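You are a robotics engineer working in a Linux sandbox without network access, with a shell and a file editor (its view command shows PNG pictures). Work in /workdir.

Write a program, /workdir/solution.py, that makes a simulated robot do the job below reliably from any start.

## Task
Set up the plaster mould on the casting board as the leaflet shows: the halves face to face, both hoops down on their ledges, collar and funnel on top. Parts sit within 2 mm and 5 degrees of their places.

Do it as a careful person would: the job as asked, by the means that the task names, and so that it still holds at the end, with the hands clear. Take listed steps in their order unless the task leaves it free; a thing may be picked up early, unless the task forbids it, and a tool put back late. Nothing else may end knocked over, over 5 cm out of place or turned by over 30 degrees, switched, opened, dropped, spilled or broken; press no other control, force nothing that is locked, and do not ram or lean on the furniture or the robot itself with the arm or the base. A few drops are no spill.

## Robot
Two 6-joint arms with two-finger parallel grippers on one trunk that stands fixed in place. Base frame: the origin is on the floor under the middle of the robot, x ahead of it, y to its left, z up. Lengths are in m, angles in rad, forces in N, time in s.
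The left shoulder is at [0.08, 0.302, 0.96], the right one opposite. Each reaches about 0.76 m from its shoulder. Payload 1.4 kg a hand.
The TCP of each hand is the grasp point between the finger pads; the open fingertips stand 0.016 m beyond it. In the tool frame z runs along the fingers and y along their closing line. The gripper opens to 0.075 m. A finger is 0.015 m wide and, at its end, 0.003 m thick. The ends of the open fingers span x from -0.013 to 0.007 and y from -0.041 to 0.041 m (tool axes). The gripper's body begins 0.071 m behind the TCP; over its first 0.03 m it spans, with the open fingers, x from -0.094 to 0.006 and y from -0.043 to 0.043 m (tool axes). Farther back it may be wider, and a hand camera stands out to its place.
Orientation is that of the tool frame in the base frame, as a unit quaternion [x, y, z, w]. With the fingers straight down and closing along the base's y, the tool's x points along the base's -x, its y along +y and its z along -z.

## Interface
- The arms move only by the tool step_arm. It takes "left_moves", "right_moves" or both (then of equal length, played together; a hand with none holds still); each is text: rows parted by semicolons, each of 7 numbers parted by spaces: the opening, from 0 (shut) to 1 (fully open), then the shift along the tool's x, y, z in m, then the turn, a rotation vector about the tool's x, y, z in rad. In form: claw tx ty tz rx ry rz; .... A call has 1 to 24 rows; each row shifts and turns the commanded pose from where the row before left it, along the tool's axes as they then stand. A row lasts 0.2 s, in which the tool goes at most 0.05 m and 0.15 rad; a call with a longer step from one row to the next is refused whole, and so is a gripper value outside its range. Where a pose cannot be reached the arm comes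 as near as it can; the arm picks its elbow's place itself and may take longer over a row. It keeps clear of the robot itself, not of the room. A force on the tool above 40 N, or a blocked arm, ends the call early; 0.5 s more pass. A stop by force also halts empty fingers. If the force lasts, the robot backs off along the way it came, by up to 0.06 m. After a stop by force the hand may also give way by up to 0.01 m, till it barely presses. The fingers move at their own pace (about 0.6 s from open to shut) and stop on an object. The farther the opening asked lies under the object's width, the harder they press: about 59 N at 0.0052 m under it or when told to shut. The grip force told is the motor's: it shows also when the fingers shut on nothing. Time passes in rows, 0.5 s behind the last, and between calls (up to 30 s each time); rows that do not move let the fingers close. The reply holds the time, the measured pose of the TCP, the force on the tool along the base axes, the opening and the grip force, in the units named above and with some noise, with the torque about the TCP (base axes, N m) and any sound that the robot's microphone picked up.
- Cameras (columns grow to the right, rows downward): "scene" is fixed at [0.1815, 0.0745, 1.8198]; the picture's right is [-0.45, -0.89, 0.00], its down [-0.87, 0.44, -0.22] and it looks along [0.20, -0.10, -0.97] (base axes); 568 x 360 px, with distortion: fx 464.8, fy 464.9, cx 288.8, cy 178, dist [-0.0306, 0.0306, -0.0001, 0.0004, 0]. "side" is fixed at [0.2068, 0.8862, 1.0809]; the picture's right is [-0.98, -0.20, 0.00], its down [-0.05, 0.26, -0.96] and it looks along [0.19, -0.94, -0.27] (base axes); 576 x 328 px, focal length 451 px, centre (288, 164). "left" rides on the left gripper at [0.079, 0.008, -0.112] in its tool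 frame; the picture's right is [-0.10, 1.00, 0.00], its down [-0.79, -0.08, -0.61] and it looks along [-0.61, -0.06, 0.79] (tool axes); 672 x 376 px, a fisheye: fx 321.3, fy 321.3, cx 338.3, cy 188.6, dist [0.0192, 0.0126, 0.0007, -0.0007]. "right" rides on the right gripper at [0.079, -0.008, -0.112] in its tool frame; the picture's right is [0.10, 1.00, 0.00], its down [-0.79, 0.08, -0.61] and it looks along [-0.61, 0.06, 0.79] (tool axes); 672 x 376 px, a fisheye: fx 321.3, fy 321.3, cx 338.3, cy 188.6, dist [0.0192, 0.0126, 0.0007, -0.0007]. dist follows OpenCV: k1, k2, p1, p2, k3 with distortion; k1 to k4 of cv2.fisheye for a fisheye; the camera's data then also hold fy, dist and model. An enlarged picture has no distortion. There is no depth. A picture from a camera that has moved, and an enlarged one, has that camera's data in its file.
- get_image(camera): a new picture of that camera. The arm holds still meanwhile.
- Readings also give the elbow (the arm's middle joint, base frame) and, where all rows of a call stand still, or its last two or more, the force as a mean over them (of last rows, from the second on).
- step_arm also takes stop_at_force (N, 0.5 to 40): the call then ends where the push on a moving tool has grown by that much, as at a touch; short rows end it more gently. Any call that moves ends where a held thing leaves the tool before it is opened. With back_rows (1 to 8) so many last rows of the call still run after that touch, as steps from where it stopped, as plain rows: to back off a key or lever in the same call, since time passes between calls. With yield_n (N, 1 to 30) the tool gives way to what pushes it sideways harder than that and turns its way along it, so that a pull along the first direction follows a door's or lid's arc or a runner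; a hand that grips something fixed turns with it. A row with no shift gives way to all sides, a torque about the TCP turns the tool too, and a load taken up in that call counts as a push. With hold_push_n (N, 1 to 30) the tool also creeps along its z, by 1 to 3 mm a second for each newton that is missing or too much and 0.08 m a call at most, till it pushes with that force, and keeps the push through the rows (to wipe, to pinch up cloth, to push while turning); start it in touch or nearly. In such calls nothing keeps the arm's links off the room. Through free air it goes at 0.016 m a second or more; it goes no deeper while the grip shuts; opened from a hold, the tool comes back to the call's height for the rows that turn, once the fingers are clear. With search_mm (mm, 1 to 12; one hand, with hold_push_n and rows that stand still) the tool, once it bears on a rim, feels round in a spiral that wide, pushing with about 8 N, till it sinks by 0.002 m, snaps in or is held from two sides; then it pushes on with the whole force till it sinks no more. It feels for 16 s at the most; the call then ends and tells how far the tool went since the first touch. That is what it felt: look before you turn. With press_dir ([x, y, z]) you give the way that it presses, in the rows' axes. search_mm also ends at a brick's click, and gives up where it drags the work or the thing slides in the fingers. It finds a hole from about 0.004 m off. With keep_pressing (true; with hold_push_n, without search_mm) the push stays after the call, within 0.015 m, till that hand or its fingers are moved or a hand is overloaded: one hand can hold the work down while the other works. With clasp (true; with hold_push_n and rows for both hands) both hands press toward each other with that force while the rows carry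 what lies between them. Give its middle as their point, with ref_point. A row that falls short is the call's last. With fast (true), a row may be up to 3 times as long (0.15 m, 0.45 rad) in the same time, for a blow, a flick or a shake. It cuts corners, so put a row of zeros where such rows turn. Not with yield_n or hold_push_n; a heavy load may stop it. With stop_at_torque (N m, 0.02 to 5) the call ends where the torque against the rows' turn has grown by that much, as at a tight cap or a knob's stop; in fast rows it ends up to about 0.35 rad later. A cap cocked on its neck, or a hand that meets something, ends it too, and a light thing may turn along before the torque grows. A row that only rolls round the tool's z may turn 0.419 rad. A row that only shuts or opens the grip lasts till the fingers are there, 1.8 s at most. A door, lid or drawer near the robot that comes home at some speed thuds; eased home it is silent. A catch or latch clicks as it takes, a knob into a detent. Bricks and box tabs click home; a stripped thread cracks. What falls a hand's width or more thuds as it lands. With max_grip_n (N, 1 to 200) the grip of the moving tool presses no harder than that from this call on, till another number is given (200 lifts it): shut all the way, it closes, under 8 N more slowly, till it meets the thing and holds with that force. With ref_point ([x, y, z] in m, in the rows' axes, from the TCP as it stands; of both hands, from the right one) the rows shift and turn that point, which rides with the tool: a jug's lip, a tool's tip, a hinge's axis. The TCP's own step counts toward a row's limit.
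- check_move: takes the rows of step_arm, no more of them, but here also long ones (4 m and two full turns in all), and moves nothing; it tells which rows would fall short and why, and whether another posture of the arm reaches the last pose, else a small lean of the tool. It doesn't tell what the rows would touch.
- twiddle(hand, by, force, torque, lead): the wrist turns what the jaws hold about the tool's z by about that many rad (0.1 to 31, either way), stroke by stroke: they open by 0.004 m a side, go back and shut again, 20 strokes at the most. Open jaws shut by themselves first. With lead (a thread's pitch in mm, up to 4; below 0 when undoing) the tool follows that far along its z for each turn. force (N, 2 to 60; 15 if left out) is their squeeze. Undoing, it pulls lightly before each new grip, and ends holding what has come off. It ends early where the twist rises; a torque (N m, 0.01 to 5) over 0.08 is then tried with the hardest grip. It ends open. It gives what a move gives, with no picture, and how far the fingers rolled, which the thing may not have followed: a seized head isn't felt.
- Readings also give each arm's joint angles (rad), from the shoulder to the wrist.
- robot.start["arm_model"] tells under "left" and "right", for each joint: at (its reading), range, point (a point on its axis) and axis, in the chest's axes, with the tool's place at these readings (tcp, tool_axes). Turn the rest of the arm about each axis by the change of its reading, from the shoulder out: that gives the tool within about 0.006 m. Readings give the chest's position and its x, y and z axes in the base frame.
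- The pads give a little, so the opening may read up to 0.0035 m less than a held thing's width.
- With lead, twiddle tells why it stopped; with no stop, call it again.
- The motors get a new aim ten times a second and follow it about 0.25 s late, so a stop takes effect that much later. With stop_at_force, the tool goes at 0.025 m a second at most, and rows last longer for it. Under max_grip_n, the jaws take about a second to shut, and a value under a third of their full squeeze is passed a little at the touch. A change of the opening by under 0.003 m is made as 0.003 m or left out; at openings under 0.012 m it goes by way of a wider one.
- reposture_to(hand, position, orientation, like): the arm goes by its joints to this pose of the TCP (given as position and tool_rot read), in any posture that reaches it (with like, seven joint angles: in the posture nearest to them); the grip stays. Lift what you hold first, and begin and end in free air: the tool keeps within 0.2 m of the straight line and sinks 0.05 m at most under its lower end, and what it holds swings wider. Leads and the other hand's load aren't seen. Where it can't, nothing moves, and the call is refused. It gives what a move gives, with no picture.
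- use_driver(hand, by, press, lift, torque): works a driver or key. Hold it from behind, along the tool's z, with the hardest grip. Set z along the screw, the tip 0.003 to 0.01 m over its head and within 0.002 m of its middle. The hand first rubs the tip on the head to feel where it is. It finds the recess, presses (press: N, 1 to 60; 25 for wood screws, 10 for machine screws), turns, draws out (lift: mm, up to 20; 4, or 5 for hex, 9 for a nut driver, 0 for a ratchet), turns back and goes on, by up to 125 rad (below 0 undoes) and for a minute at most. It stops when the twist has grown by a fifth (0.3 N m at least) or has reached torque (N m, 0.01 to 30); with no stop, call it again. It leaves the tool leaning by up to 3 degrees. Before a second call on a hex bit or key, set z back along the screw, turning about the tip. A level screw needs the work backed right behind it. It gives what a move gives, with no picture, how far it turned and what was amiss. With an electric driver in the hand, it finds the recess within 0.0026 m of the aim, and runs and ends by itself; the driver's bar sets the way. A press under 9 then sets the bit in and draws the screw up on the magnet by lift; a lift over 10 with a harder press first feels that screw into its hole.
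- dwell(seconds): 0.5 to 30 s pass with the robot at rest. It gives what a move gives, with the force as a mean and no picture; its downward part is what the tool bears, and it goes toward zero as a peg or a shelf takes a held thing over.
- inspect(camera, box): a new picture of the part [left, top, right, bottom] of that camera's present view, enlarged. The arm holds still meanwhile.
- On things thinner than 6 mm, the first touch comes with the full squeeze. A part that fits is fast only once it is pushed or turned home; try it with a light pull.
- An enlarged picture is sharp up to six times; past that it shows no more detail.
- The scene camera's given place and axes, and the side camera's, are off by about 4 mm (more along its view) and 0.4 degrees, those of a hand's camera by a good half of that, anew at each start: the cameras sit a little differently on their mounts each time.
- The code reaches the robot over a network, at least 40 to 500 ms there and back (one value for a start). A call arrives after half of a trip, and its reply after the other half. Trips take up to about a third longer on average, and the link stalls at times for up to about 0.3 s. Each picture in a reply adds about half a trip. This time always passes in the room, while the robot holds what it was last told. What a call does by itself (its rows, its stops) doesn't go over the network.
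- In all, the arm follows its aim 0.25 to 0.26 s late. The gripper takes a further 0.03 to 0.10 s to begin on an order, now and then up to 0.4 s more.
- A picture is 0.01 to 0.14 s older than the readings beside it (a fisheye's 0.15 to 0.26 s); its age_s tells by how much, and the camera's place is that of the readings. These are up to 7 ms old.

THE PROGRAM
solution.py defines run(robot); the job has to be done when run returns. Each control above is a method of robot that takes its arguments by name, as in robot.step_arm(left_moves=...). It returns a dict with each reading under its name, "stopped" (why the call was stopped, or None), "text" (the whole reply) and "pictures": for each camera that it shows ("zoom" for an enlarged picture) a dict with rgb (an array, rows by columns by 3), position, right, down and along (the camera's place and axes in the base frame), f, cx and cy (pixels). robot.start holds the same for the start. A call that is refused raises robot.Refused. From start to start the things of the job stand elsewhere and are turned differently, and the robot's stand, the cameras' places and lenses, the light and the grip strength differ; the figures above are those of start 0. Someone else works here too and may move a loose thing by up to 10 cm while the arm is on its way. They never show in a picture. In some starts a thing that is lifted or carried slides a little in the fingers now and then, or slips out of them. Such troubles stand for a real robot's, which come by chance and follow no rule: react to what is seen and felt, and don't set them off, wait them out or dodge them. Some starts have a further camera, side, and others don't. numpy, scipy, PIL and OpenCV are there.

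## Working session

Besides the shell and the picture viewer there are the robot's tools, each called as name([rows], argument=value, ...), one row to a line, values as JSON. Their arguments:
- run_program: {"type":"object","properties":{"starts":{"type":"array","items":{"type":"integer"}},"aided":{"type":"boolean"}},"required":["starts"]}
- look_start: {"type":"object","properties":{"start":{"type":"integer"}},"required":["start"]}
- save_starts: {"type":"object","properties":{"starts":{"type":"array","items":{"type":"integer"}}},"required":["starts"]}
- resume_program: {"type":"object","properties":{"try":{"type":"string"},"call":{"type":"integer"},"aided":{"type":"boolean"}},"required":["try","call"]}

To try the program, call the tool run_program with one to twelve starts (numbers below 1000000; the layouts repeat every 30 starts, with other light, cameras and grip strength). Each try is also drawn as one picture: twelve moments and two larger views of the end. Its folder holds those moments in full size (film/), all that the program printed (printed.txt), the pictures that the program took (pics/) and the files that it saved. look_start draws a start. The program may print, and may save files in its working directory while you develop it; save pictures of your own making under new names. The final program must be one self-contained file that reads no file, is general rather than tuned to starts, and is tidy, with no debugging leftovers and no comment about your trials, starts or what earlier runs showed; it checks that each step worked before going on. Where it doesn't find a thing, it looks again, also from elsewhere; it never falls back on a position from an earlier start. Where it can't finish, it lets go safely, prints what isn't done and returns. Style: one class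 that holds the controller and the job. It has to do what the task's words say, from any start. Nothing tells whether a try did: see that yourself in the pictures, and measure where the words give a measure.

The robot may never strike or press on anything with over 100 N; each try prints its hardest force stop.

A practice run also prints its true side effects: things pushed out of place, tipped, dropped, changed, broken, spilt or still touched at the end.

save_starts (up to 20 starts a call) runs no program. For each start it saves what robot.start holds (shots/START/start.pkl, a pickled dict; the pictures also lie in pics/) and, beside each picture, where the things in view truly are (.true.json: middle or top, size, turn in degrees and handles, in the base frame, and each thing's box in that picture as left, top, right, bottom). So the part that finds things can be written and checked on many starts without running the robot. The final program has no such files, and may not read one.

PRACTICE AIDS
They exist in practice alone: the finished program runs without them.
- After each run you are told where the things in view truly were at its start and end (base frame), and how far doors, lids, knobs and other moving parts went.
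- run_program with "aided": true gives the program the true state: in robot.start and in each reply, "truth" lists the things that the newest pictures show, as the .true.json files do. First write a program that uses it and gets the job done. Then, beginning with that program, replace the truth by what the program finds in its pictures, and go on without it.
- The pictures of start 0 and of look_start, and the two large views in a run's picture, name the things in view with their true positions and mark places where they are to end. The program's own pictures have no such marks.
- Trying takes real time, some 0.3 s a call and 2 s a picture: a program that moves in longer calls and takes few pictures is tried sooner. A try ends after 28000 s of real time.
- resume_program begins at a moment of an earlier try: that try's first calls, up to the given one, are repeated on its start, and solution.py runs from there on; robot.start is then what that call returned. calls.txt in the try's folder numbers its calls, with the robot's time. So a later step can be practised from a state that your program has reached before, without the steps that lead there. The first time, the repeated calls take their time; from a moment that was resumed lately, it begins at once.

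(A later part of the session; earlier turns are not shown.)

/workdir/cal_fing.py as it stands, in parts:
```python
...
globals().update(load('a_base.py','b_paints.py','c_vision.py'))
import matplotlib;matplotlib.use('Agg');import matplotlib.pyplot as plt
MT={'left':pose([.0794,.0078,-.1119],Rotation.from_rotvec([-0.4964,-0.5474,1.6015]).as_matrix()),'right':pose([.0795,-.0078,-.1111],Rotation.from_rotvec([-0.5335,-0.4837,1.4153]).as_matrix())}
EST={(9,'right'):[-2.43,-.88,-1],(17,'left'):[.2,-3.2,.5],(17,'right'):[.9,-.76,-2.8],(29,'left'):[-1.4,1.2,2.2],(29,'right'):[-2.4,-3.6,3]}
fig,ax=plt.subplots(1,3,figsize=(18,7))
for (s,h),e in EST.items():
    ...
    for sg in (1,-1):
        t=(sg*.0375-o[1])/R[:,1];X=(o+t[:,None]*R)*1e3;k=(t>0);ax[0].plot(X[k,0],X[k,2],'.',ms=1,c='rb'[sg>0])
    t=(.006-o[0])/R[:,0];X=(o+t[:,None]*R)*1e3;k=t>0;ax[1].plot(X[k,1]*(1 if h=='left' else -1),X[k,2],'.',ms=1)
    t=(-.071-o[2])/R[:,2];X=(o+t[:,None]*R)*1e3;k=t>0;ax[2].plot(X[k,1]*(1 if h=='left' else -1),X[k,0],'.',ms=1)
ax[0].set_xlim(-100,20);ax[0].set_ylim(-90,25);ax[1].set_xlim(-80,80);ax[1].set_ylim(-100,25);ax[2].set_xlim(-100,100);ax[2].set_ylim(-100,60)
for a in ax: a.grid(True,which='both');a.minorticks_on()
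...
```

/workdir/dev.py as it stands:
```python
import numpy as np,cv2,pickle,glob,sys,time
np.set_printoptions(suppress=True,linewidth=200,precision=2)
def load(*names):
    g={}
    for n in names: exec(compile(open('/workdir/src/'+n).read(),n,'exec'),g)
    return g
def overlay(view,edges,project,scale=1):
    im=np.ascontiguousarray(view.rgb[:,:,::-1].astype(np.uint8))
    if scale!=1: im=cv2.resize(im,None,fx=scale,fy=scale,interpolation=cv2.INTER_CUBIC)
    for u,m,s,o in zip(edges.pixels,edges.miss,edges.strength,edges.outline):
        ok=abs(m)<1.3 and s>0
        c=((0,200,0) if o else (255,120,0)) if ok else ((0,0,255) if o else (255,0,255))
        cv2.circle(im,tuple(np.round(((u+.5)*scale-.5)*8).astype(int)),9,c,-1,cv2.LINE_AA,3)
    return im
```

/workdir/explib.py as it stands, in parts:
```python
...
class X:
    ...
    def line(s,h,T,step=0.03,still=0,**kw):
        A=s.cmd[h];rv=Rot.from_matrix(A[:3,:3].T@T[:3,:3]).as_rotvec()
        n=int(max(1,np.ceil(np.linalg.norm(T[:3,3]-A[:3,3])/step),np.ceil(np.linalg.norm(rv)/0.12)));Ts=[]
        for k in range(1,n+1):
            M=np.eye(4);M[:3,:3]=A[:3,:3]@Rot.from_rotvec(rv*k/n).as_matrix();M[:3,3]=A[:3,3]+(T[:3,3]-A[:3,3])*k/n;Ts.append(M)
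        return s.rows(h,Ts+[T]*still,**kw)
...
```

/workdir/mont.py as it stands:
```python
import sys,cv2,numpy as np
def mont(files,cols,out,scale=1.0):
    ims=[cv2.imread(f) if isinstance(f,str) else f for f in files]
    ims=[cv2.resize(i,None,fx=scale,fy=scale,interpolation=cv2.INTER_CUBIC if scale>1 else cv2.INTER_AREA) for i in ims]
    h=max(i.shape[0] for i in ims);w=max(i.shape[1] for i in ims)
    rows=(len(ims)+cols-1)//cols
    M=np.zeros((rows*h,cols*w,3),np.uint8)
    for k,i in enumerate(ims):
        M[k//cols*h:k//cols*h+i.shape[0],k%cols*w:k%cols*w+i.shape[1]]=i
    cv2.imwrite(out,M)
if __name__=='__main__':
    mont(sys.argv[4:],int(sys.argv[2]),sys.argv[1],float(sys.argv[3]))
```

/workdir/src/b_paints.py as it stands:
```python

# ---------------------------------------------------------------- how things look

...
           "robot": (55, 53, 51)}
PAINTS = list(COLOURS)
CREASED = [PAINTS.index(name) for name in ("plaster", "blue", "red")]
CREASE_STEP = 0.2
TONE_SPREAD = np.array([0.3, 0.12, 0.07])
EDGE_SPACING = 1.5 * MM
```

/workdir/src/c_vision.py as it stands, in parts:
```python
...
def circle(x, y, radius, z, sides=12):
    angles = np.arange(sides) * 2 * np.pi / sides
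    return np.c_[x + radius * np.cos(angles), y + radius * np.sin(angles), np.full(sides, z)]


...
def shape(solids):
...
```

View /tmp/a.png

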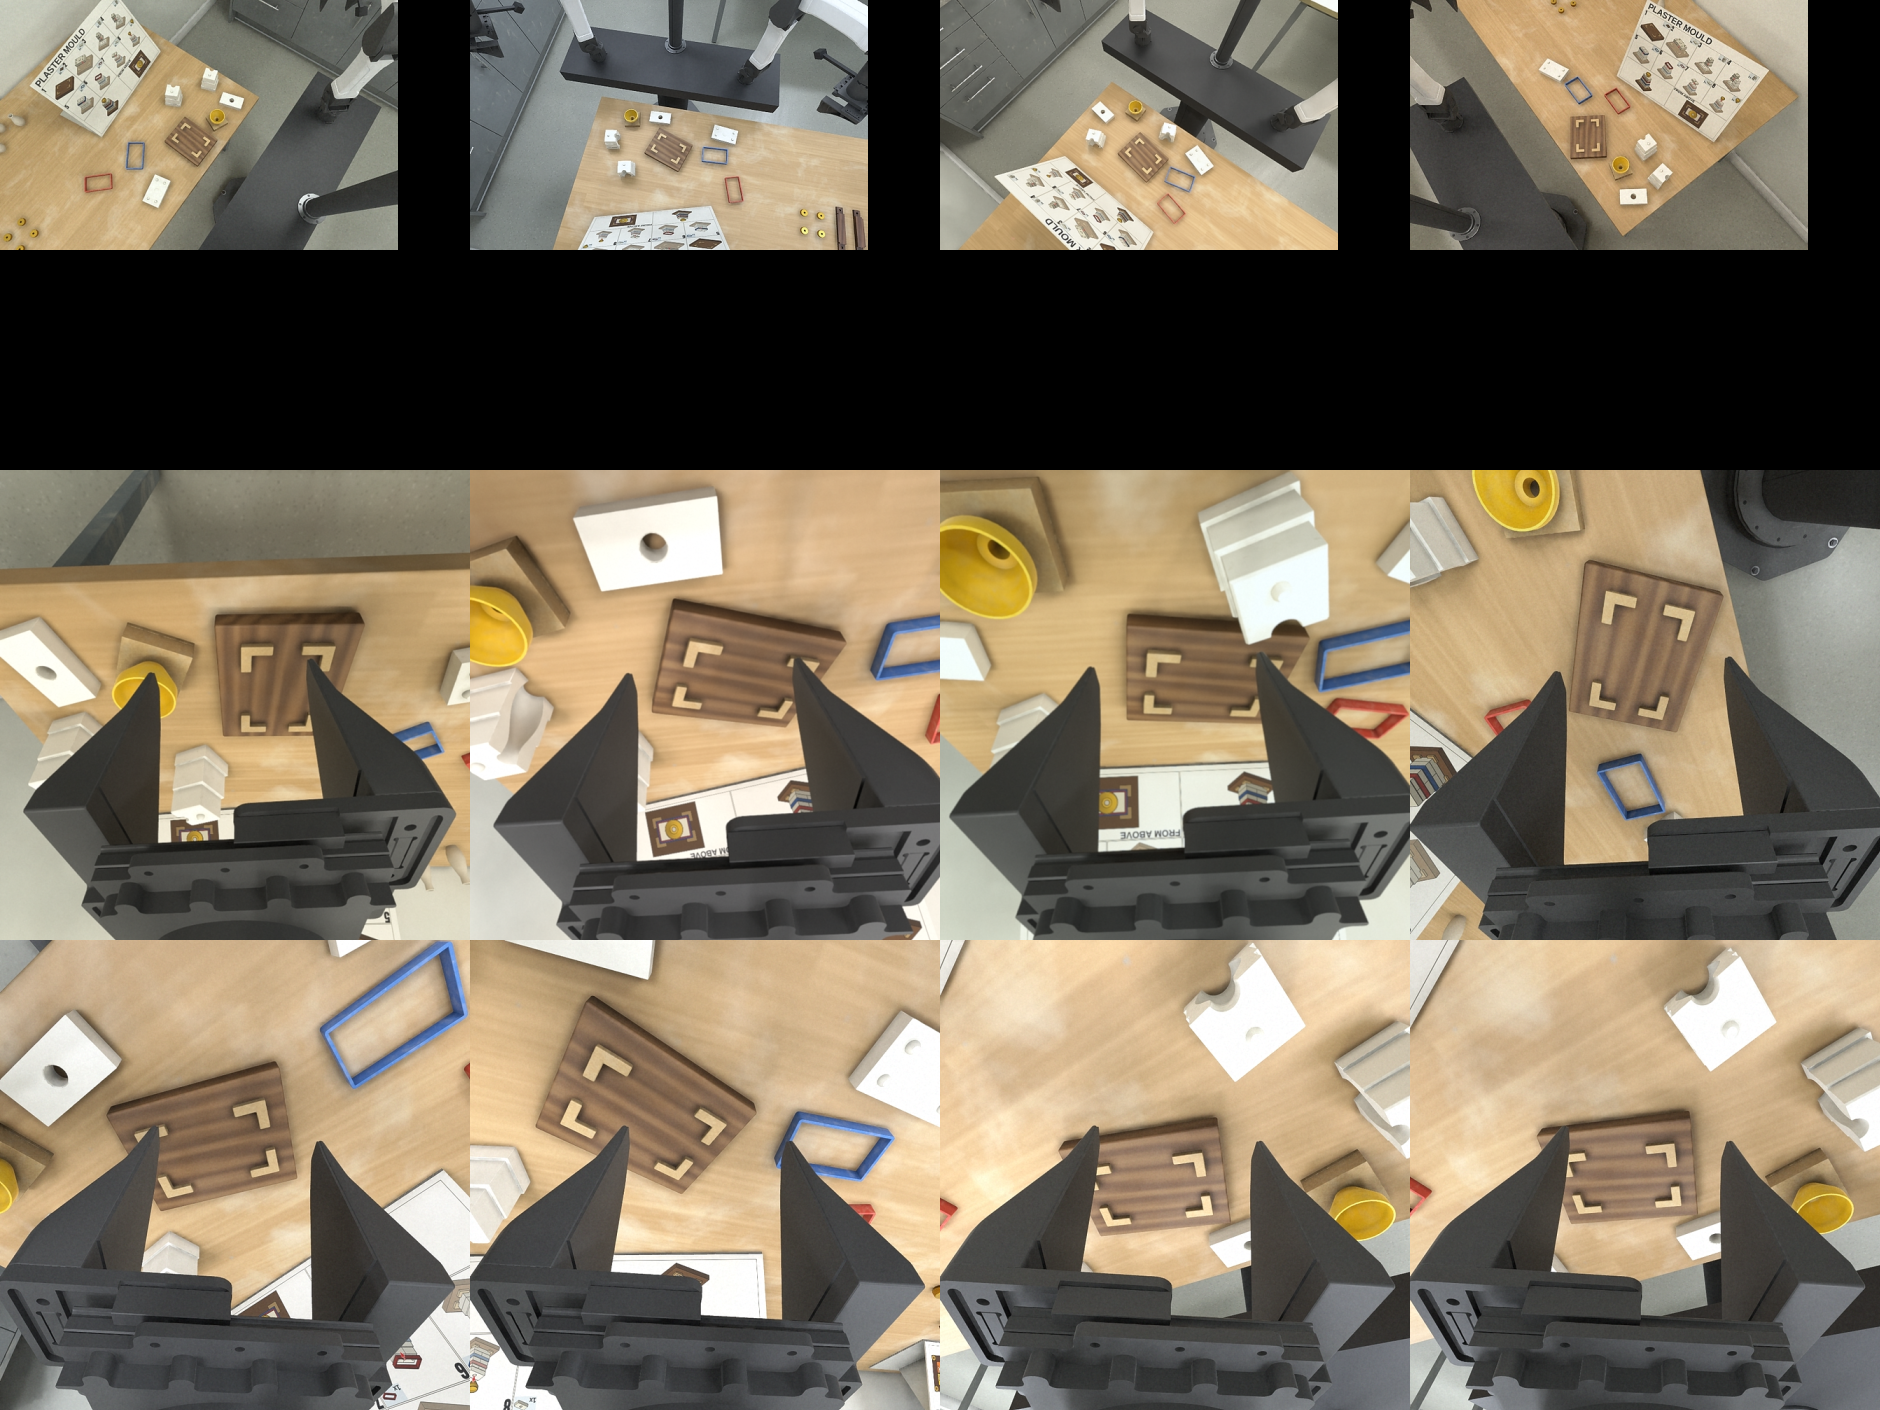

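```bash
cd /workdir; cat >> dev.py <<'E'
class Plot:
    def __init__(s,x0,x1,y0,y1,k=4,step=10):
        s.x0,s.y1,s.k=x0,y1,k;s.im=np.full((int((y1-y0)*k),int((x1-x0)*k),3),255,np.uint8)
        for x in range(int(x0)//step*step,int(x1)+1,step): cv2.line(s.im,s.p(x,y0),s.p(x,y1),(215,215,215));(x//step)%2==0 and cv2.putText(s.im,str(x),s.p(x,y0+1),0,.35,(0,0,0))
        for y in range(int(y0)//step*step,int(y1)+1,step): cv2.line(s.im,s.p(x0,y),s.p(x1,y),(215,215,215));cv2.putText(s.im,str(y),s.p(x0,y),0,.35,(0,0,0))
    def p(s,x,y): return (int(np.clip((x-s.x0)*s.k,-9e3,9e3)),int(np.clip((s.y1-y)*s.k,-9e3,9e3)))
    def dots(s,X,Y,c):
        for x,y in zip(X,Y): cv2.circle(s.im,s.p(x,y),0,c,-1)
E
python3 - <<'E'
s=open('/workdir/cal_fing.py').read()
s=s.replace("import matplotlib;matplotlib.use('Agg');import matplotlib.pyplot as plt\n","")
s=s.replace("fig,ax=plt.subplots(1,3,figsize=(18,7))","ax=[Plot(-100,20,-90,25),Plot(-80,80,-100,25),Plot(-100,100,-60,60,3)]")
s=s.replace("ax[0].plot(X[k,0],X[k,2],'.',ms=1,c='rb'[sg>0])","ax[0].dots(X[k,0],X[k,2],(255,0,0) if sg>0 else (0,0,255))")
s=s.replace("ax[1].plot(X[k,1]*(1 if h=='left' else -1),X[k,2],'.',ms=1)","ax[1].dots(X[k,1]*(1 if h=='left' else -1),X[k,2],(255,0,0) if h=='left' else (0,0,255))")
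s=s.replace("ax[2].plot(X[k,1]*(1 if h=='left' else -1),X[k,0],'.',ms=1)","ax[2].dots(X[k,1]*(1 if h=='left' else -1),X[k,0],(255,0,0) if h=='left' else (0,0,255))")
s=s[:s.index("ax[0].set_xlim")]+"cv2.imwrite('/tmp/a.png',np.hstack([np.pad(a.im,((0,500-a.im.shape[0]),(0,0),(0,0))) for a in ax]))\n"
open('/workdir/cal_fing.py','w').write(s)
E
python3 cal_fing.py && echo ok
```

```text
ok
```

```bash
cd /workdir && ls -la && ls src runs && wc -l src/* *.py
```

```text
total 240
drwxr-xr-x  7 agent agent   4096 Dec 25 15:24 .
drwxr-xr-x 22 root  root    4096 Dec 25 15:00 ..
-rw-r--r--  1 agent agent 115783 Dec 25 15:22 armdata.pkl
-rw-r--r--  1 agent agent   2464 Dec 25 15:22 cal_arm.py
-rw-r--r--  1 agent agent   2428 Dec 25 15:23 cal_arm2.py
-rw-r--r--  1 agent agent   3183 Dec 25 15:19 cal_ba.py
-rw-r--r--  1 agent agent   1445 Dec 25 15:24 cal_fing.py
-rw-r--r--  1 agent agent   3925 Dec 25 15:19 cal_geo.py
-rw-r--r--  1 agent agent   1387 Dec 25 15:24 dev.py
-rw-r--r--  1 agent agent   2252 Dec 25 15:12 explib.py
-rw-r--r--  1 agent agent   1928 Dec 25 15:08 kin.py
-rw-r--r--  1 agent agent  46390 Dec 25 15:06 layouts.pkl
-rw-r--r--  1 agent agent    616 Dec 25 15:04 mont.py
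drwxr-xr-x  2 agent agent   4096 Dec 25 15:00 pics
drwxr-xr-x 12 agent agent   4096 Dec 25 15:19 runs
drwxr-xr-x 32 agent agent   4096 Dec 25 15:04 shots
-rw-r--r--  1 agent agent   5481 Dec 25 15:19 solution.py
drwxr-xr-x  2 agent agent   4096 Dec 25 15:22 src
drwxr-xr-x  3 agent agent   4096 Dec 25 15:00 start0
runs:
002_start1
004_start0
005_start0
006_start0
007_start0
008_start0
009_start17
009_start23
009_start29
009_start9

src:
a_base.py
b_paints.py
c_vision.py
d_shapes.py
   70 src/a_base.py
   11 src/b_paints.py
  291 src/c_vision.py
   48 src/d_shapes.py
   39 cal_arm.py
   38 cal_arm2.py
   48 cal_ba.py
   16 cal_fing.py
   69 cal_geo.py
   22 dev.py
   36 explib.py
   40 kin.py
   12 mont.py
  102 solution.py
  842 total
```

```bash
cd /workdir && cat src/a_base.py src/b_paints.py src/c_vision.py src/d_shapes.py
```

```text
"""Sets up the plaster mould on its casting board: foot, both halves, blue hoop, red hoop, collar, funnel."""
from types import SimpleNamespace as Record

import cv2
import numpy as np
from scipy.spatial.transform import Rotation

MM = 0.001
DEG = np.pi / 180
TABLE = 0.75
UP = np.array([0.0, 0.0, 1.0])


# ---------------------------------------------------------------- poses

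def turn(axis, angle):
    """Rotation matrices about a coordinate axis (0, 1 or 2), for one angle or an array of them."""
    angle = np.asarray(angle, float)
    i, j = (axis + 1) % 3, (axis + 2) % 3
    out = np.zeros(angle.shape + (3, 3))
    out[..., axis, axis] = 1
    out[..., i, i] = out[..., j, j] = np.cos(angle)
    out[..., j, i] = np.sin(angle)
    out[..., i, j] = -np.sin(angle)
    return out


def pose(place=(0, 0, 0), axes=np.eye(3)):
    place, axes = np.asarray(place, float), np.asarray(axes, float)
    out = np.zeros(np.broadcast_shapes(place.shape[:-1], axes.shape[:-2]) + (4, 4))
    out[..., :3, :3], out[..., :3, 3], out[..., 3, 3] = axes, place, 1
    return out


def inverse(frame):
    return np.linalg.inv(frame)


def carry(frame, points):
    """Points given in a frame, expressed in that frame's parent."""
    return points @ np.swapaxes(frame[..., :3, :3], -1, -2) + frame[..., None, :3, 3]


def shifted(frame, by):
    out = frame.copy()
    out[..., :3, 3] += by
    return out


def nudged(frame, step):
    """A frame shifted by step[:3] and turned about its own origin by step[3:], both along the parent's axes."""
    return pose(frame[:3, 3] + step[:3], Rotation.from_rotvec(step[3:]).as_matrix() @ frame[:3, :3])


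def gap(start, end):
    """The step that nudges one frame onto another."""
    return np.r_[end[:3, 3] - start[:3, 3], Rotation.from_matrix(end[:3, :3] @ start[:3, :3].T).as_rotvec()]


def size(vector):
    return float(np.linalg.norm(vector))


def heading(frame):
    return float(np.arctan2(frame[1, 0], frame[0, 0]))


def tilt(frame):
    return float(np.arccos(np.clip(frame[2, 2], -1, 1)))


# ---------------------------------------------------------------- how things look

COLOURS = {"table": (180, 148, 106), "board": (104, 79, 59), "cleat": (190, 160, 116), "plaster": (200, 191, 175),
           "blue": (76, 98, 143), "red": (178, 76, 62), "yellow": (170, 128, 30), "holder": (110, 88, 58),
           "robot": (55, 53, 51)}
PAINTS = list(COLOURS)
CREASED = [PAINTS.index(name) for name in ("plaster", "blue", "red")]
CREASE_STEP = 0.2
TONE_SPREAD = np.array([0.3, 0.12, 0.07])
EDGE_SPACING = 1.5 * MM

# ---------------------------------------------------------------- solids and rays

def ring(x0, x1, y0, y1, z, corner=0.0):
    """A level rectangle in mm, counter-clockwise, with its corners cut off if asked."""
    if corner:
        c = corner
        points = [(x0 + c, y0), (x1 - c, y0), (x1, y0 + c), (x1, y1 - c),
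                  (x1 - c, y1), (x0 + c, y1), (x0, y1 - c), (x0, y0 + c)]
    else:
        points = [(x0, y0), (x1, y0), (x1, y1), (x0, y1)]
    return np.array([(x, y, z) for x, y in points], float)


def circle(x, y, radius, z, sides=12):
    angles = np.arange(sides) * 2 * np.pi / sides
    return np.c_[x + radius * np.cos(angles), y + radius * np.sin(angles), np.full(sides, z)]


def solid(paint, *rings, edged=True):
    """The convex solid lofted through some rings (mm)."""
    rings = np.array(rings) * MM
    onward = np.roll(rings, -1, axis=1)
    middle = rings.mean((0, 1))
    normals = np.r_[np.cross(onward[:-1] - rings[1:], onward[1:] - rings[:-1]).reshape(-1, 3),
                    np.cross(rings[[0, -1]], onward[[0, -1]]).sum(1)]
    anchors = np.r_[rings[:-1].reshape(-1, 3), rings[[0, -1], 0]]
    normals *= np.sign(((anchors - middle) * normals).sum(1))[:, None] / np.linalg.norm(normals, axis=1)[:, None]
    corners = rings.reshape(-1, 3)
    edges = np.r_[np.stack([rings, onward], 2).reshape(-1, 2, 3), np.stack([rings[:-1], rings[1:]], 2).reshape(-1, 2, 3)]
    return Record(paint=PAINTS.index(paint), normals=normals, offsets=(corners @ normals.T).max(0), corners=corners,
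                  edges=edges if edged else edges[:0], middle=middle, radius=np.linalg.norm(corners - middle, axis=1).max())


def box(paint, x0, x1, y0, y1, z0, z1, bevel=0.0, edged=True):
    if not bevel:
        return solid(paint, ring(x0, x1, y0, y1, z0), ring(x0, x1, y0, y1, z1), edged=edged)
    b = bevel
    return solid(paint, ring(x0, x1, y0, y1, z0, b), ring(x0, x1, y0, y1, z1 - b, b),
                 ring(x0 + b, x1 - b, y0 + b, y1 - b, z1, b / 5), edged=edged)


def shape(solids):
    """Solids with points strung along their edges."""
    points, tangents = [np.zeros((0, 3))], [np.zeros((0, 3))]
    for a, b in np.concatenate([s.edges for s in solids]):
        count = int(size(b - a) / EDGE_SPACING + 0.3)
        points.append(a + np.outer((np.arange(count) + 0.5) / max(count, 1), b - a))
        tangents.append(np.tile((b - a) / max(size(b - a), 1e-9), (count, 1)))
    points, tangents = np.concatenate(points), np.concatenate(tangents)
    corners = np.concatenate([s.corners for s in solids])
    low, high = corners.min(0), corners.max(0)
    return Record(solids=solids, points=points, tangents=tangents, corners=corners,
                  low=low, high=high, middle=(low + high) / 2, radius=size(high - low) / 2)


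def cast(bodies, origin, rays):
    """For each unit ray from the origin: distance, body index (-1: none), paint and upward slope of the face hit."""
    reach, owner = np.full(len(rays), np.inf), np.full(len(rays), -1)
    paint, facing = np.zeros(len(rays), int), np.tile(UP, (len(rays), 1))
    for index, body in enumerate(bodies):
        axes = body.pose[:3, :3]
        start, local = (origin - body.pose[:3, 3]) @ axes, rays @ axes
        for part in body.shape.solids:
            toward = part.middle - start
            near = np.flatnonzero(toward @ toward - np.maximum(local @ toward, 0) ** 2 < part.radius ** 2)
            if not len(near):
                continue
            rate = local[near] @ part.normals.T + 1e-12
            along = (part.offsets - part.normals @ start) / rate
            entering = np.where(rate < 0, along, -np.inf)
            face, enter = entering.argmax(1), entering.max(1)
            hit = (enter > 0) & (enter < np.where(rate > 0, along, np.inf).min(1)) & (enter < reach[near])
            near = near[hit]
            reach[near], owner[near], paint[near] = enter[hit], index, part.paint
            facing[near] = part.normals[face[hit]] @ axes.T
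    return reach, owner, paint, facing


# ---------------------------------------------------------------- pictures

def tones(rgb):
    """Brightness, red against blue and green against both, on a log scale: shading changes only the first."""
    r, g, b = np.moveaxis(np.log(np.asarray(rgb, np.float32) + 12), -1, 0)
    return np.stack([(r + g + b) / 3, r - b, g - (r + b) / 2], -1)


def make_view(picture):
    rgb = np.ascontiguousarray(picture["rgb"])
    axes = Rotation.from_matrix(np.array([picture["right"], picture["down"], picture["along"]]).T).as_matrix()
    return Record(rgb=rgb.astype(np.float32), tones=tones(cv2.GaussianBlur(rgb.astype(np.float32), (0, 0), 0.7)),
                  pose=pose(picture["position"], axes), f=float(picture["f"]),
                  centre=np.array([picture["cx"], picture["cy"]]) - 0.5, extent=np.array(rgb.shape[1::-1]))


def project(view, points):
    local = (points - view.pose[:3, 3]) @ view.pose[:3, :3]
    depth = np.maximum(local[..., 2], 1e-3)
    return view.centre + view.f * local[..., :2] / depth[..., None], depth


def rays_through(view, pixels):
    rays = np.c_[(pixels - view.centre) / view.f, np.ones(len(pixels))] @ view.pose[:3, :3].T
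    return rays / np.linalg.norm(rays, axis=1)[:, None]


def within(view, pixels, border=0):
    return ((pixels >= border) & (pixels <= view.extent - 1 - border)).all(-1)


def sample(image, pixels):
    pixels = pixels.astype(np.float32)
    return cv2.remap(image, pixels[..., 0], pixels[..., 1], cv2.INTER_LINEAR, borderMode=cv2.BORDER_REPLICATE)


def expected_edges(view, bodies, wanted, pitch=4.0):
    """The points where the wanted bodies should show an edge, and the change of tone expected across each."""
    eye = view.pose[:3, 3]
    points, tangents, owner = [], [], []
    for index in wanted:
        body = bodies[index]
        distance = size(carry(body.pose, body.shape.middle[None])[0] - eye)
        every = max(1, int(round(pitch * distance / view.f / EDGE_SPACING)))
        points.append(carry(body.pose, body.shape.points[::every]))
        tangents.append(body.shape.tangents[::every] @ body.pose[:3, :3].T)
        owner.append(np.full(len(points[-1]), index))
    points, tangents, owner = np.concatenate(points), np.concatenate(tangents), np.concatenate(owner)
    pixels, depth = project(view, points)
    along = project(view, points + tangents * 0.1 * MM)[0] - pixels
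    length = np.linalg.norm(along, axis=1)
    kept = np.flatnonzero(within(view, pixels, 5) & (depth > 0.03) & (length > 0.25 * view.f * 0.1 * MM / depth))
    distance = np.linalg.norm(points[kept] - eye, axis=1)
    kept = kept[cast(bodies, eye, (points[kept] - eye) / distance[:, None])[0] > distance - 0.15 * MM]
    points, owner, pixels, depth = points[kept], owner[kept], pixels[kept], depth[kept]
    normal = np.c_[-along[kept, 1], along[kept, 0]] / length[kept, None]
    offsets = np.array([-3.5, -1.6, -0.05, 0.05, 1.6, 3.5])
    rays = rays_through(view, (pixels + offsets[:, None, None] * normal).reshape(-1, 2))
    _, hit, paint, facing = (a.reshape(6, len(points), *a.shape[1:]) for a in cast(bodies, eye, rays))
    rise = facing[4, :, 2] - facing[1, :, 2]
    outline = (paint[2] != paint[3]) & (paint[1] == paint[2]) & (paint[3] == paint[4])
    crease = ((paint[1:5] == paint[2]).all(0) & (np.abs(rise) > 0.6) & (np.abs(facing[3, :, 2] - facing[2, :, 2]) > 0.6)
              & np.isin(paint[2], CREASED))
    change = np.where(outline[:, None], PAINT_TONES[paint[4]] - PAINT_TONES[paint[1]], np.outer(np.sign(rise), [CREASE_STEP, 0, 0]))
    probe = change / TONE_SPREAD ** 2
    probe /= np.maximum((probe * change).sum(1), 1e-9)[:, None]
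    distinct = np.linalg.norm(change / TONE_SPREAD, axis=1) > 1.2
    kept = ((outline & distinct) | crease) & (paint != PAINTS.index("robot")).all(0) & (hit[2:4] == owner).any(0)
    return Record(points=points[kept], owner=owner[kept], pixels=pixels[kept], normal=normal[kept], depth=depth[kept],
                  probe=probe[kept], outline=outline[kept], paints=paint[[1, 4]].T[kept])


def find_edges(view, edges, radius):
    """Searches across each expected edge; adds the offsets and strengths of the best few matches."""
    steps = np.arange(-radius - 3, radius + 4.0)
    sideways = edges.normal[:, ::-1] * [1, -1]
    lines = edges.pixels[:, None] + steps[:, None] * edges.normal[:, None]
    strips = [lines + side * sideways[:, None] for side in (-1.3, 0, 1.3)]
    level = (sum(sample(view.tones, s) for s in strips) * edges.probe[:, None]).sum(2) / 3
    slope, jump = level[:, 4:-2] - level[:, 2:-4], level[:, 5:-1] - level[:, 1:-5]
    peak = (slope >= level[:, 3:-3] - level[:, 1:-5]) & (slope > level[:, 5:-1] - level[:, 3:-3])
    strength = np.where(peak & within(view, lines[:, 3:-3], 2), np.clip(np.minimum(jump, 2 * slope), 0, 1), 0)
    best = np.argsort(-strength * (1 - 0.3 * np.abs(steps[3:-3]) / radius), axis=1)[:, :4]
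    rows = np.arange(len(best))[:, None]
    colours = sum(sample(view.rgb, s) for s in strips)[rows[..., None], best[..., None] + np.arange(7)]
    contrast = colours[:, :, 5] - colours[:, :, 1]
    share = ((colours - colours[:, :, 1:2]) * contrast[:, :, None]).sum(3) / ((contrast ** 2).sum(2)[..., None] + 1e-6)
    edges.offsets = steps[best + 3] + np.clip(1.5 - share[..., 2:5].sum(2), -1, 1)
    edges.strengths = np.where(strength[rows, best] > 0.22, strength[rows, best], 0)


def coarse_shift(view, edges, radius, rolls=(0.0,), scales=(1.0,)):
    """The turn, scale and shift in the picture that best lay the expected edges on those seen, and its score."""
    shrink = max(2.0, radius / 14)
    small = cv2.GaussianBlur(cv2.resize(view.tones, None, fx=1 / shrink, fy=1 / shrink, interpolation=cv2.INTER_AREA), (0, 0), 0.8)
    slopes = np.concatenate([cv2.Sobel(small, cv2.CV_32F, 1, 0), cv2.Sobel(small, cv2.CV_32F, 0, 1)], 2) * 0.36
    reach = int(np.ceil(radius / shrink))
    pad = 3 * reach + 20
    slopes = np.pad(slopes, ((pad, pad), (pad, pad), (0, 0)))
    windows = np.lib.stride_tricks.sliding_window_view(slopes, (2 * reach + 1,) * 2, (0, 1))
    chosen = np.flatnonzero(edges.outline)
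    chosen = chosen[::max(1, len(chosen) // 220)]
    weights = (edges.normal[chosen, :, None] * edges.probe[chosen, None]).reshape(-1, 6).astype(np.float32)
    middle = edges.pixels[chosen].mean(0)
    best = Record(score=-1.0)
    for roll in rolls:
        for scale in scales:
            moved = middle + scale * (edges.pixels[chosen] - middle) @ turn(2, roll)[:2, :2].T
            cells = np.round((moved + 0.5) / shrink - 0.5).astype(int) + pad - reach
            cells = np.clip(cells, 0, np.array(windows.shape[1::-1]) - 1)
            scores = np.clip(np.einsum("ncij,nc->nij", windows[cells[:, 1], cells[:, 0]], weights), 0, 0.7).mean(0)
            row, column = np.unravel_index(scores.argmax(), scores.shape)
            if scores.max() > best.score:
                best = Record(score=float(scores.max()), moved=moved + (np.array([column, row]) - reach) * shrink)
    return chosen, best.moved, best.score


def levers(view, points, normal, pivot):
    """How far points move across their edges in the picture as their body is nudged about a pivot."""
    local = (points - view.pose[:3, 3]) @ view.pose[:3, :3]
    depth = local[:, 2:]
    push = np.c_[normal, -(normal * local[:, :2]).sum(1, keepdims=True) / depth] * view.f / depth @ view.pose[:3, :3].T
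    return np.c_[push, np.cross(points - pivot, push)]


def fit(views, bodies, freedom, eye_freedom, radii, coarse=0, carried=()):
    """Moves bodies and camera so that the bodies' edges lie on those in the views, which share one camera.

    freedom maps a body's index to a 6 x k matrix whose columns are one standard deviation of its likely nudges;
    eye_freedom is that of the camera, with which the carried bodies move. coarse is the radius in pixels of a first
    wide search. The result holds the new poses, the camera's covariance and how well each body matches.
    """
    wanted = list(freedom)
    bases = [eye_freedom] + [freedom[i] for i in wanted]
    ends = np.cumsum([0] + [b.shape[1] for b in bases])
    state, prior = np.zeros(ends[-1]), [b.pose for b in bodies]
    eye_prior = views[0].pose
    views = [Record(**vars(v)) for v in views]
    bodies = [Record(shape=b.shape, pose=b.pose) for b in bodies]

    def apply():
        eye = nudged(eye_prior, eye_freedom @ state[:ends[1]])
        for view in views:
            view.pose = eye
        for k, i in enumerate(wanted, 1):
            bodies[i].pose = nudged(prior[i], bases[k] @ state[ends[k]:ends[k + 1]])
        for i in carried:
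            bodies[i].pose = eye @ inverse(eye_prior) @ (bodies[i].pose if i in freedom else prior[i])

    def attach(edges):
        edges.local = edges.points.copy()
        for i in wanted:
            edges.local[edges.owner == i] = carry(inverse(bodies[i].pose), edges.points[edges.owner == i])

    def linearise(view, edges, normal):
        points, rows = edges.points.copy(), np.zeros((len(normal), len(state)))
        for k, i in enumerate(wanted, 1):
            own = edges.owner == i
            points[own] = carry(bodies[i].pose, edges.local[own])
            rows[own, ends[k]:ends[k + 1]] = levers(view, points[own], normal[own], bodies[i].pose[:3, 3]) @ bases[k]
            if i not in carried:
                rows[own, :ends[1]] = -levers(view, points[own], normal[own], view.pose[:3, 3]) @ eye_freedom
        return project(view, points)[0], rows

    def solve(rows, misses, weights):
        information = rows.T @ (rows * weights[:, None]) + np.eye(len(state))
        state[:] += np.linalg.solve(information, rows.T @ (weights * misses) - state)
        apply()
        return information

    apply()
    edges = expected_edges(views[0], bodies, wanted) if coarse else None
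    if coarse and edges.outline.sum() > 15:
        spread = coarse / 600
        chosen, goal, _ = coarse_shift(views[0], edges, coarse, np.linspace(-spread, spread, 2 * int(spread / 0.03) + 1),
                                       (1.0,) if coarse < 25 else (0.95, 1.0, 1.05))
        edges = Record(points=edges.points[chosen], owner=edges.owner[chosen])
        attach(edges)
        for _ in range(3):
            parts = [linearise(views[0], edges, np.tile(axis, (len(goal), 1))) for axis in np.eye(2)]
            solve(np.r_[parts[0][1], parts[1][1]], (goal - parts[0][0]).T.ravel(), np.full(2 * len(goal), 1 / 900))
    for radius in radii:
        found = []
        for view in views:
            edges = expected_edges(view, bodies, wanted)
            if len(edges.points):
                find_edges(view, edges, radius)
                attach(edges)
                found.append((view, edges))
        information = np.eye(len(state))
        for slack in np.geomspace(radius * 0.7, max(0.8, radius * 0.2), 6) if found else ():
            terms = []
            for view, edges in found:
                pixels, rows = linearise(view, edges, edges.normal)
                misses = edges.offsets - ((pixels - edges.pixels) * edges.normal).sum(1)[:, None]
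                belief = edges.strengths / (1 + (misses / slack) ** 2) ** 2
                pick = (np.arange(len(belief)), belief.argmax(1))
                edges.miss, edges.strength = misses[pick], edges.strengths[pick]
                terms.append((rows, edges.miss, belief[pick] * np.where(edges.outline, 1, 0.4) / (2 + slack ** 2)))
            information = solve(*map(np.concatenate, zip(*terms)))
    covariance = np.linalg.inv(information)
    spreads = [b @ covariance[ends[k]:ends[k + 1], ends[k]:ends[k + 1]] @ b.T for k, b in enumerate(bases)]
    result = Record(eye=views[0].pose, eye_covariance=spreads[0], found=found, bodies={})
    for k, i in enumerate(wanted, 1):
        matched = np.concatenate([np.zeros(0, bool)] + [((np.abs(e.miss) < 1.3) & (e.strength > 0))[(e.owner == i) & e.outline]
                                                        for _, e in found])
        result.bodies[i] = Record(pose=bodies[i].pose, covariance=spreads[k], count=len(matched),
                                  support=float(matched.sum() / (len(matched) + 3)))
    return result


PAINT_TONES = tones(list(COLOURS.values()))


# ---------------------------------------------------------------- the kit (mm; origins at the middle of the underside)

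def board_shape():
    solids = [box("board", -75, 75, -60, 60, 2.8, 20, 0.9)]
    for sx in (1, -1):
        for sy in (1, -1):
            for (x0, x1), (y0, y1) in (((49.3, 58), (12.5, 39)), ((30.5, 58), (30.3, 39))):
                solids.append(box("cleat", *sorted((sx * x0, sx * x1)), *sorted((sy * y0, sy * y1)), 19, 26, 0.35))
    return shape(solids)


def key(x, y, z):
    return solid("plaster", circle(x, y, 5, z), circle(x, y, 4.6, z + 2), circle(x, y, 2.6, z + 6))


def half_shape():
    """The parting face looks along -x; the other three sides step in at two ledges."""
    def level(inset, z):
        return ring(-24, 24 - inset, inset - 29, 29 - inset, z)
    form = shape([solid("plaster", level(0, 0.4), level(0, 17.7)),
                  solid("plaster", level(3.1, 17.7), level(3.1, 50.4), level(4.7, 52)),
                  solid("plaster", level(6.1, 52), level(6.1, 78.4), level(7.7, 80)), key(4, 0, 80)])
    whole = (form.points[:, 0] > -23.9 * MM) | (np.abs(form.points[:, 1]) > 13 * MM)
    form.points, form.tangents = form.points[whole], form.tangents[whole]
    return form


def hoop_shape(paint, x, y, wall=2.85, top=13.8):
    form = shape([box(paint, -x, x, y - wall, y, 0.1, top), box(paint, -x, x, -y, wall - y, 0.1, top),
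                  box(paint, x - wall, x, -y, y, 0.1, top), box(paint, -x, wall - x, -y, y, 0.1, top)])
    sharp = (np.abs(form.points[:, 0]) < (x - 1.5) * MM) | (np.abs(form.points[:, 1]) < (y - 1.5) * MM)
    form.points, form.tangents = form.points[sharp], form.tangents[sharp]
    return form


def funnel_shape():
    return shape([solid("yellow", circle(0, 0, 12.9, 14, 32), circle(0, 0, 25.7, 35.6, 32), circle(0, 0, 25.9, 48, 32)),
                  solid("yellow", circle(0, 0, 6, 0, 16), circle(0, 0, 8, 14, 16))])


SHAPES = {"board": board_shape(), "half": half_shape(), "funnel": funnel_shape(),
          "foot": shape([box("plaster", -48, 48, -29, 29, 1.7, 20)]
                        + [key(x, y, 20) for x in (-32, 32) for y in (-14, 14)]),
          "collar": shape([box("plaster", -42, 42, -23, 23, 0.7, 20)]),
          "blue": hoop_shape("blue", 48.5, 29.55), "red": hoop_shape("red", 45.5, 26.5),
          "holder": shape([box("holder", -30, 30, -30, 30, 0, 21)])}
```

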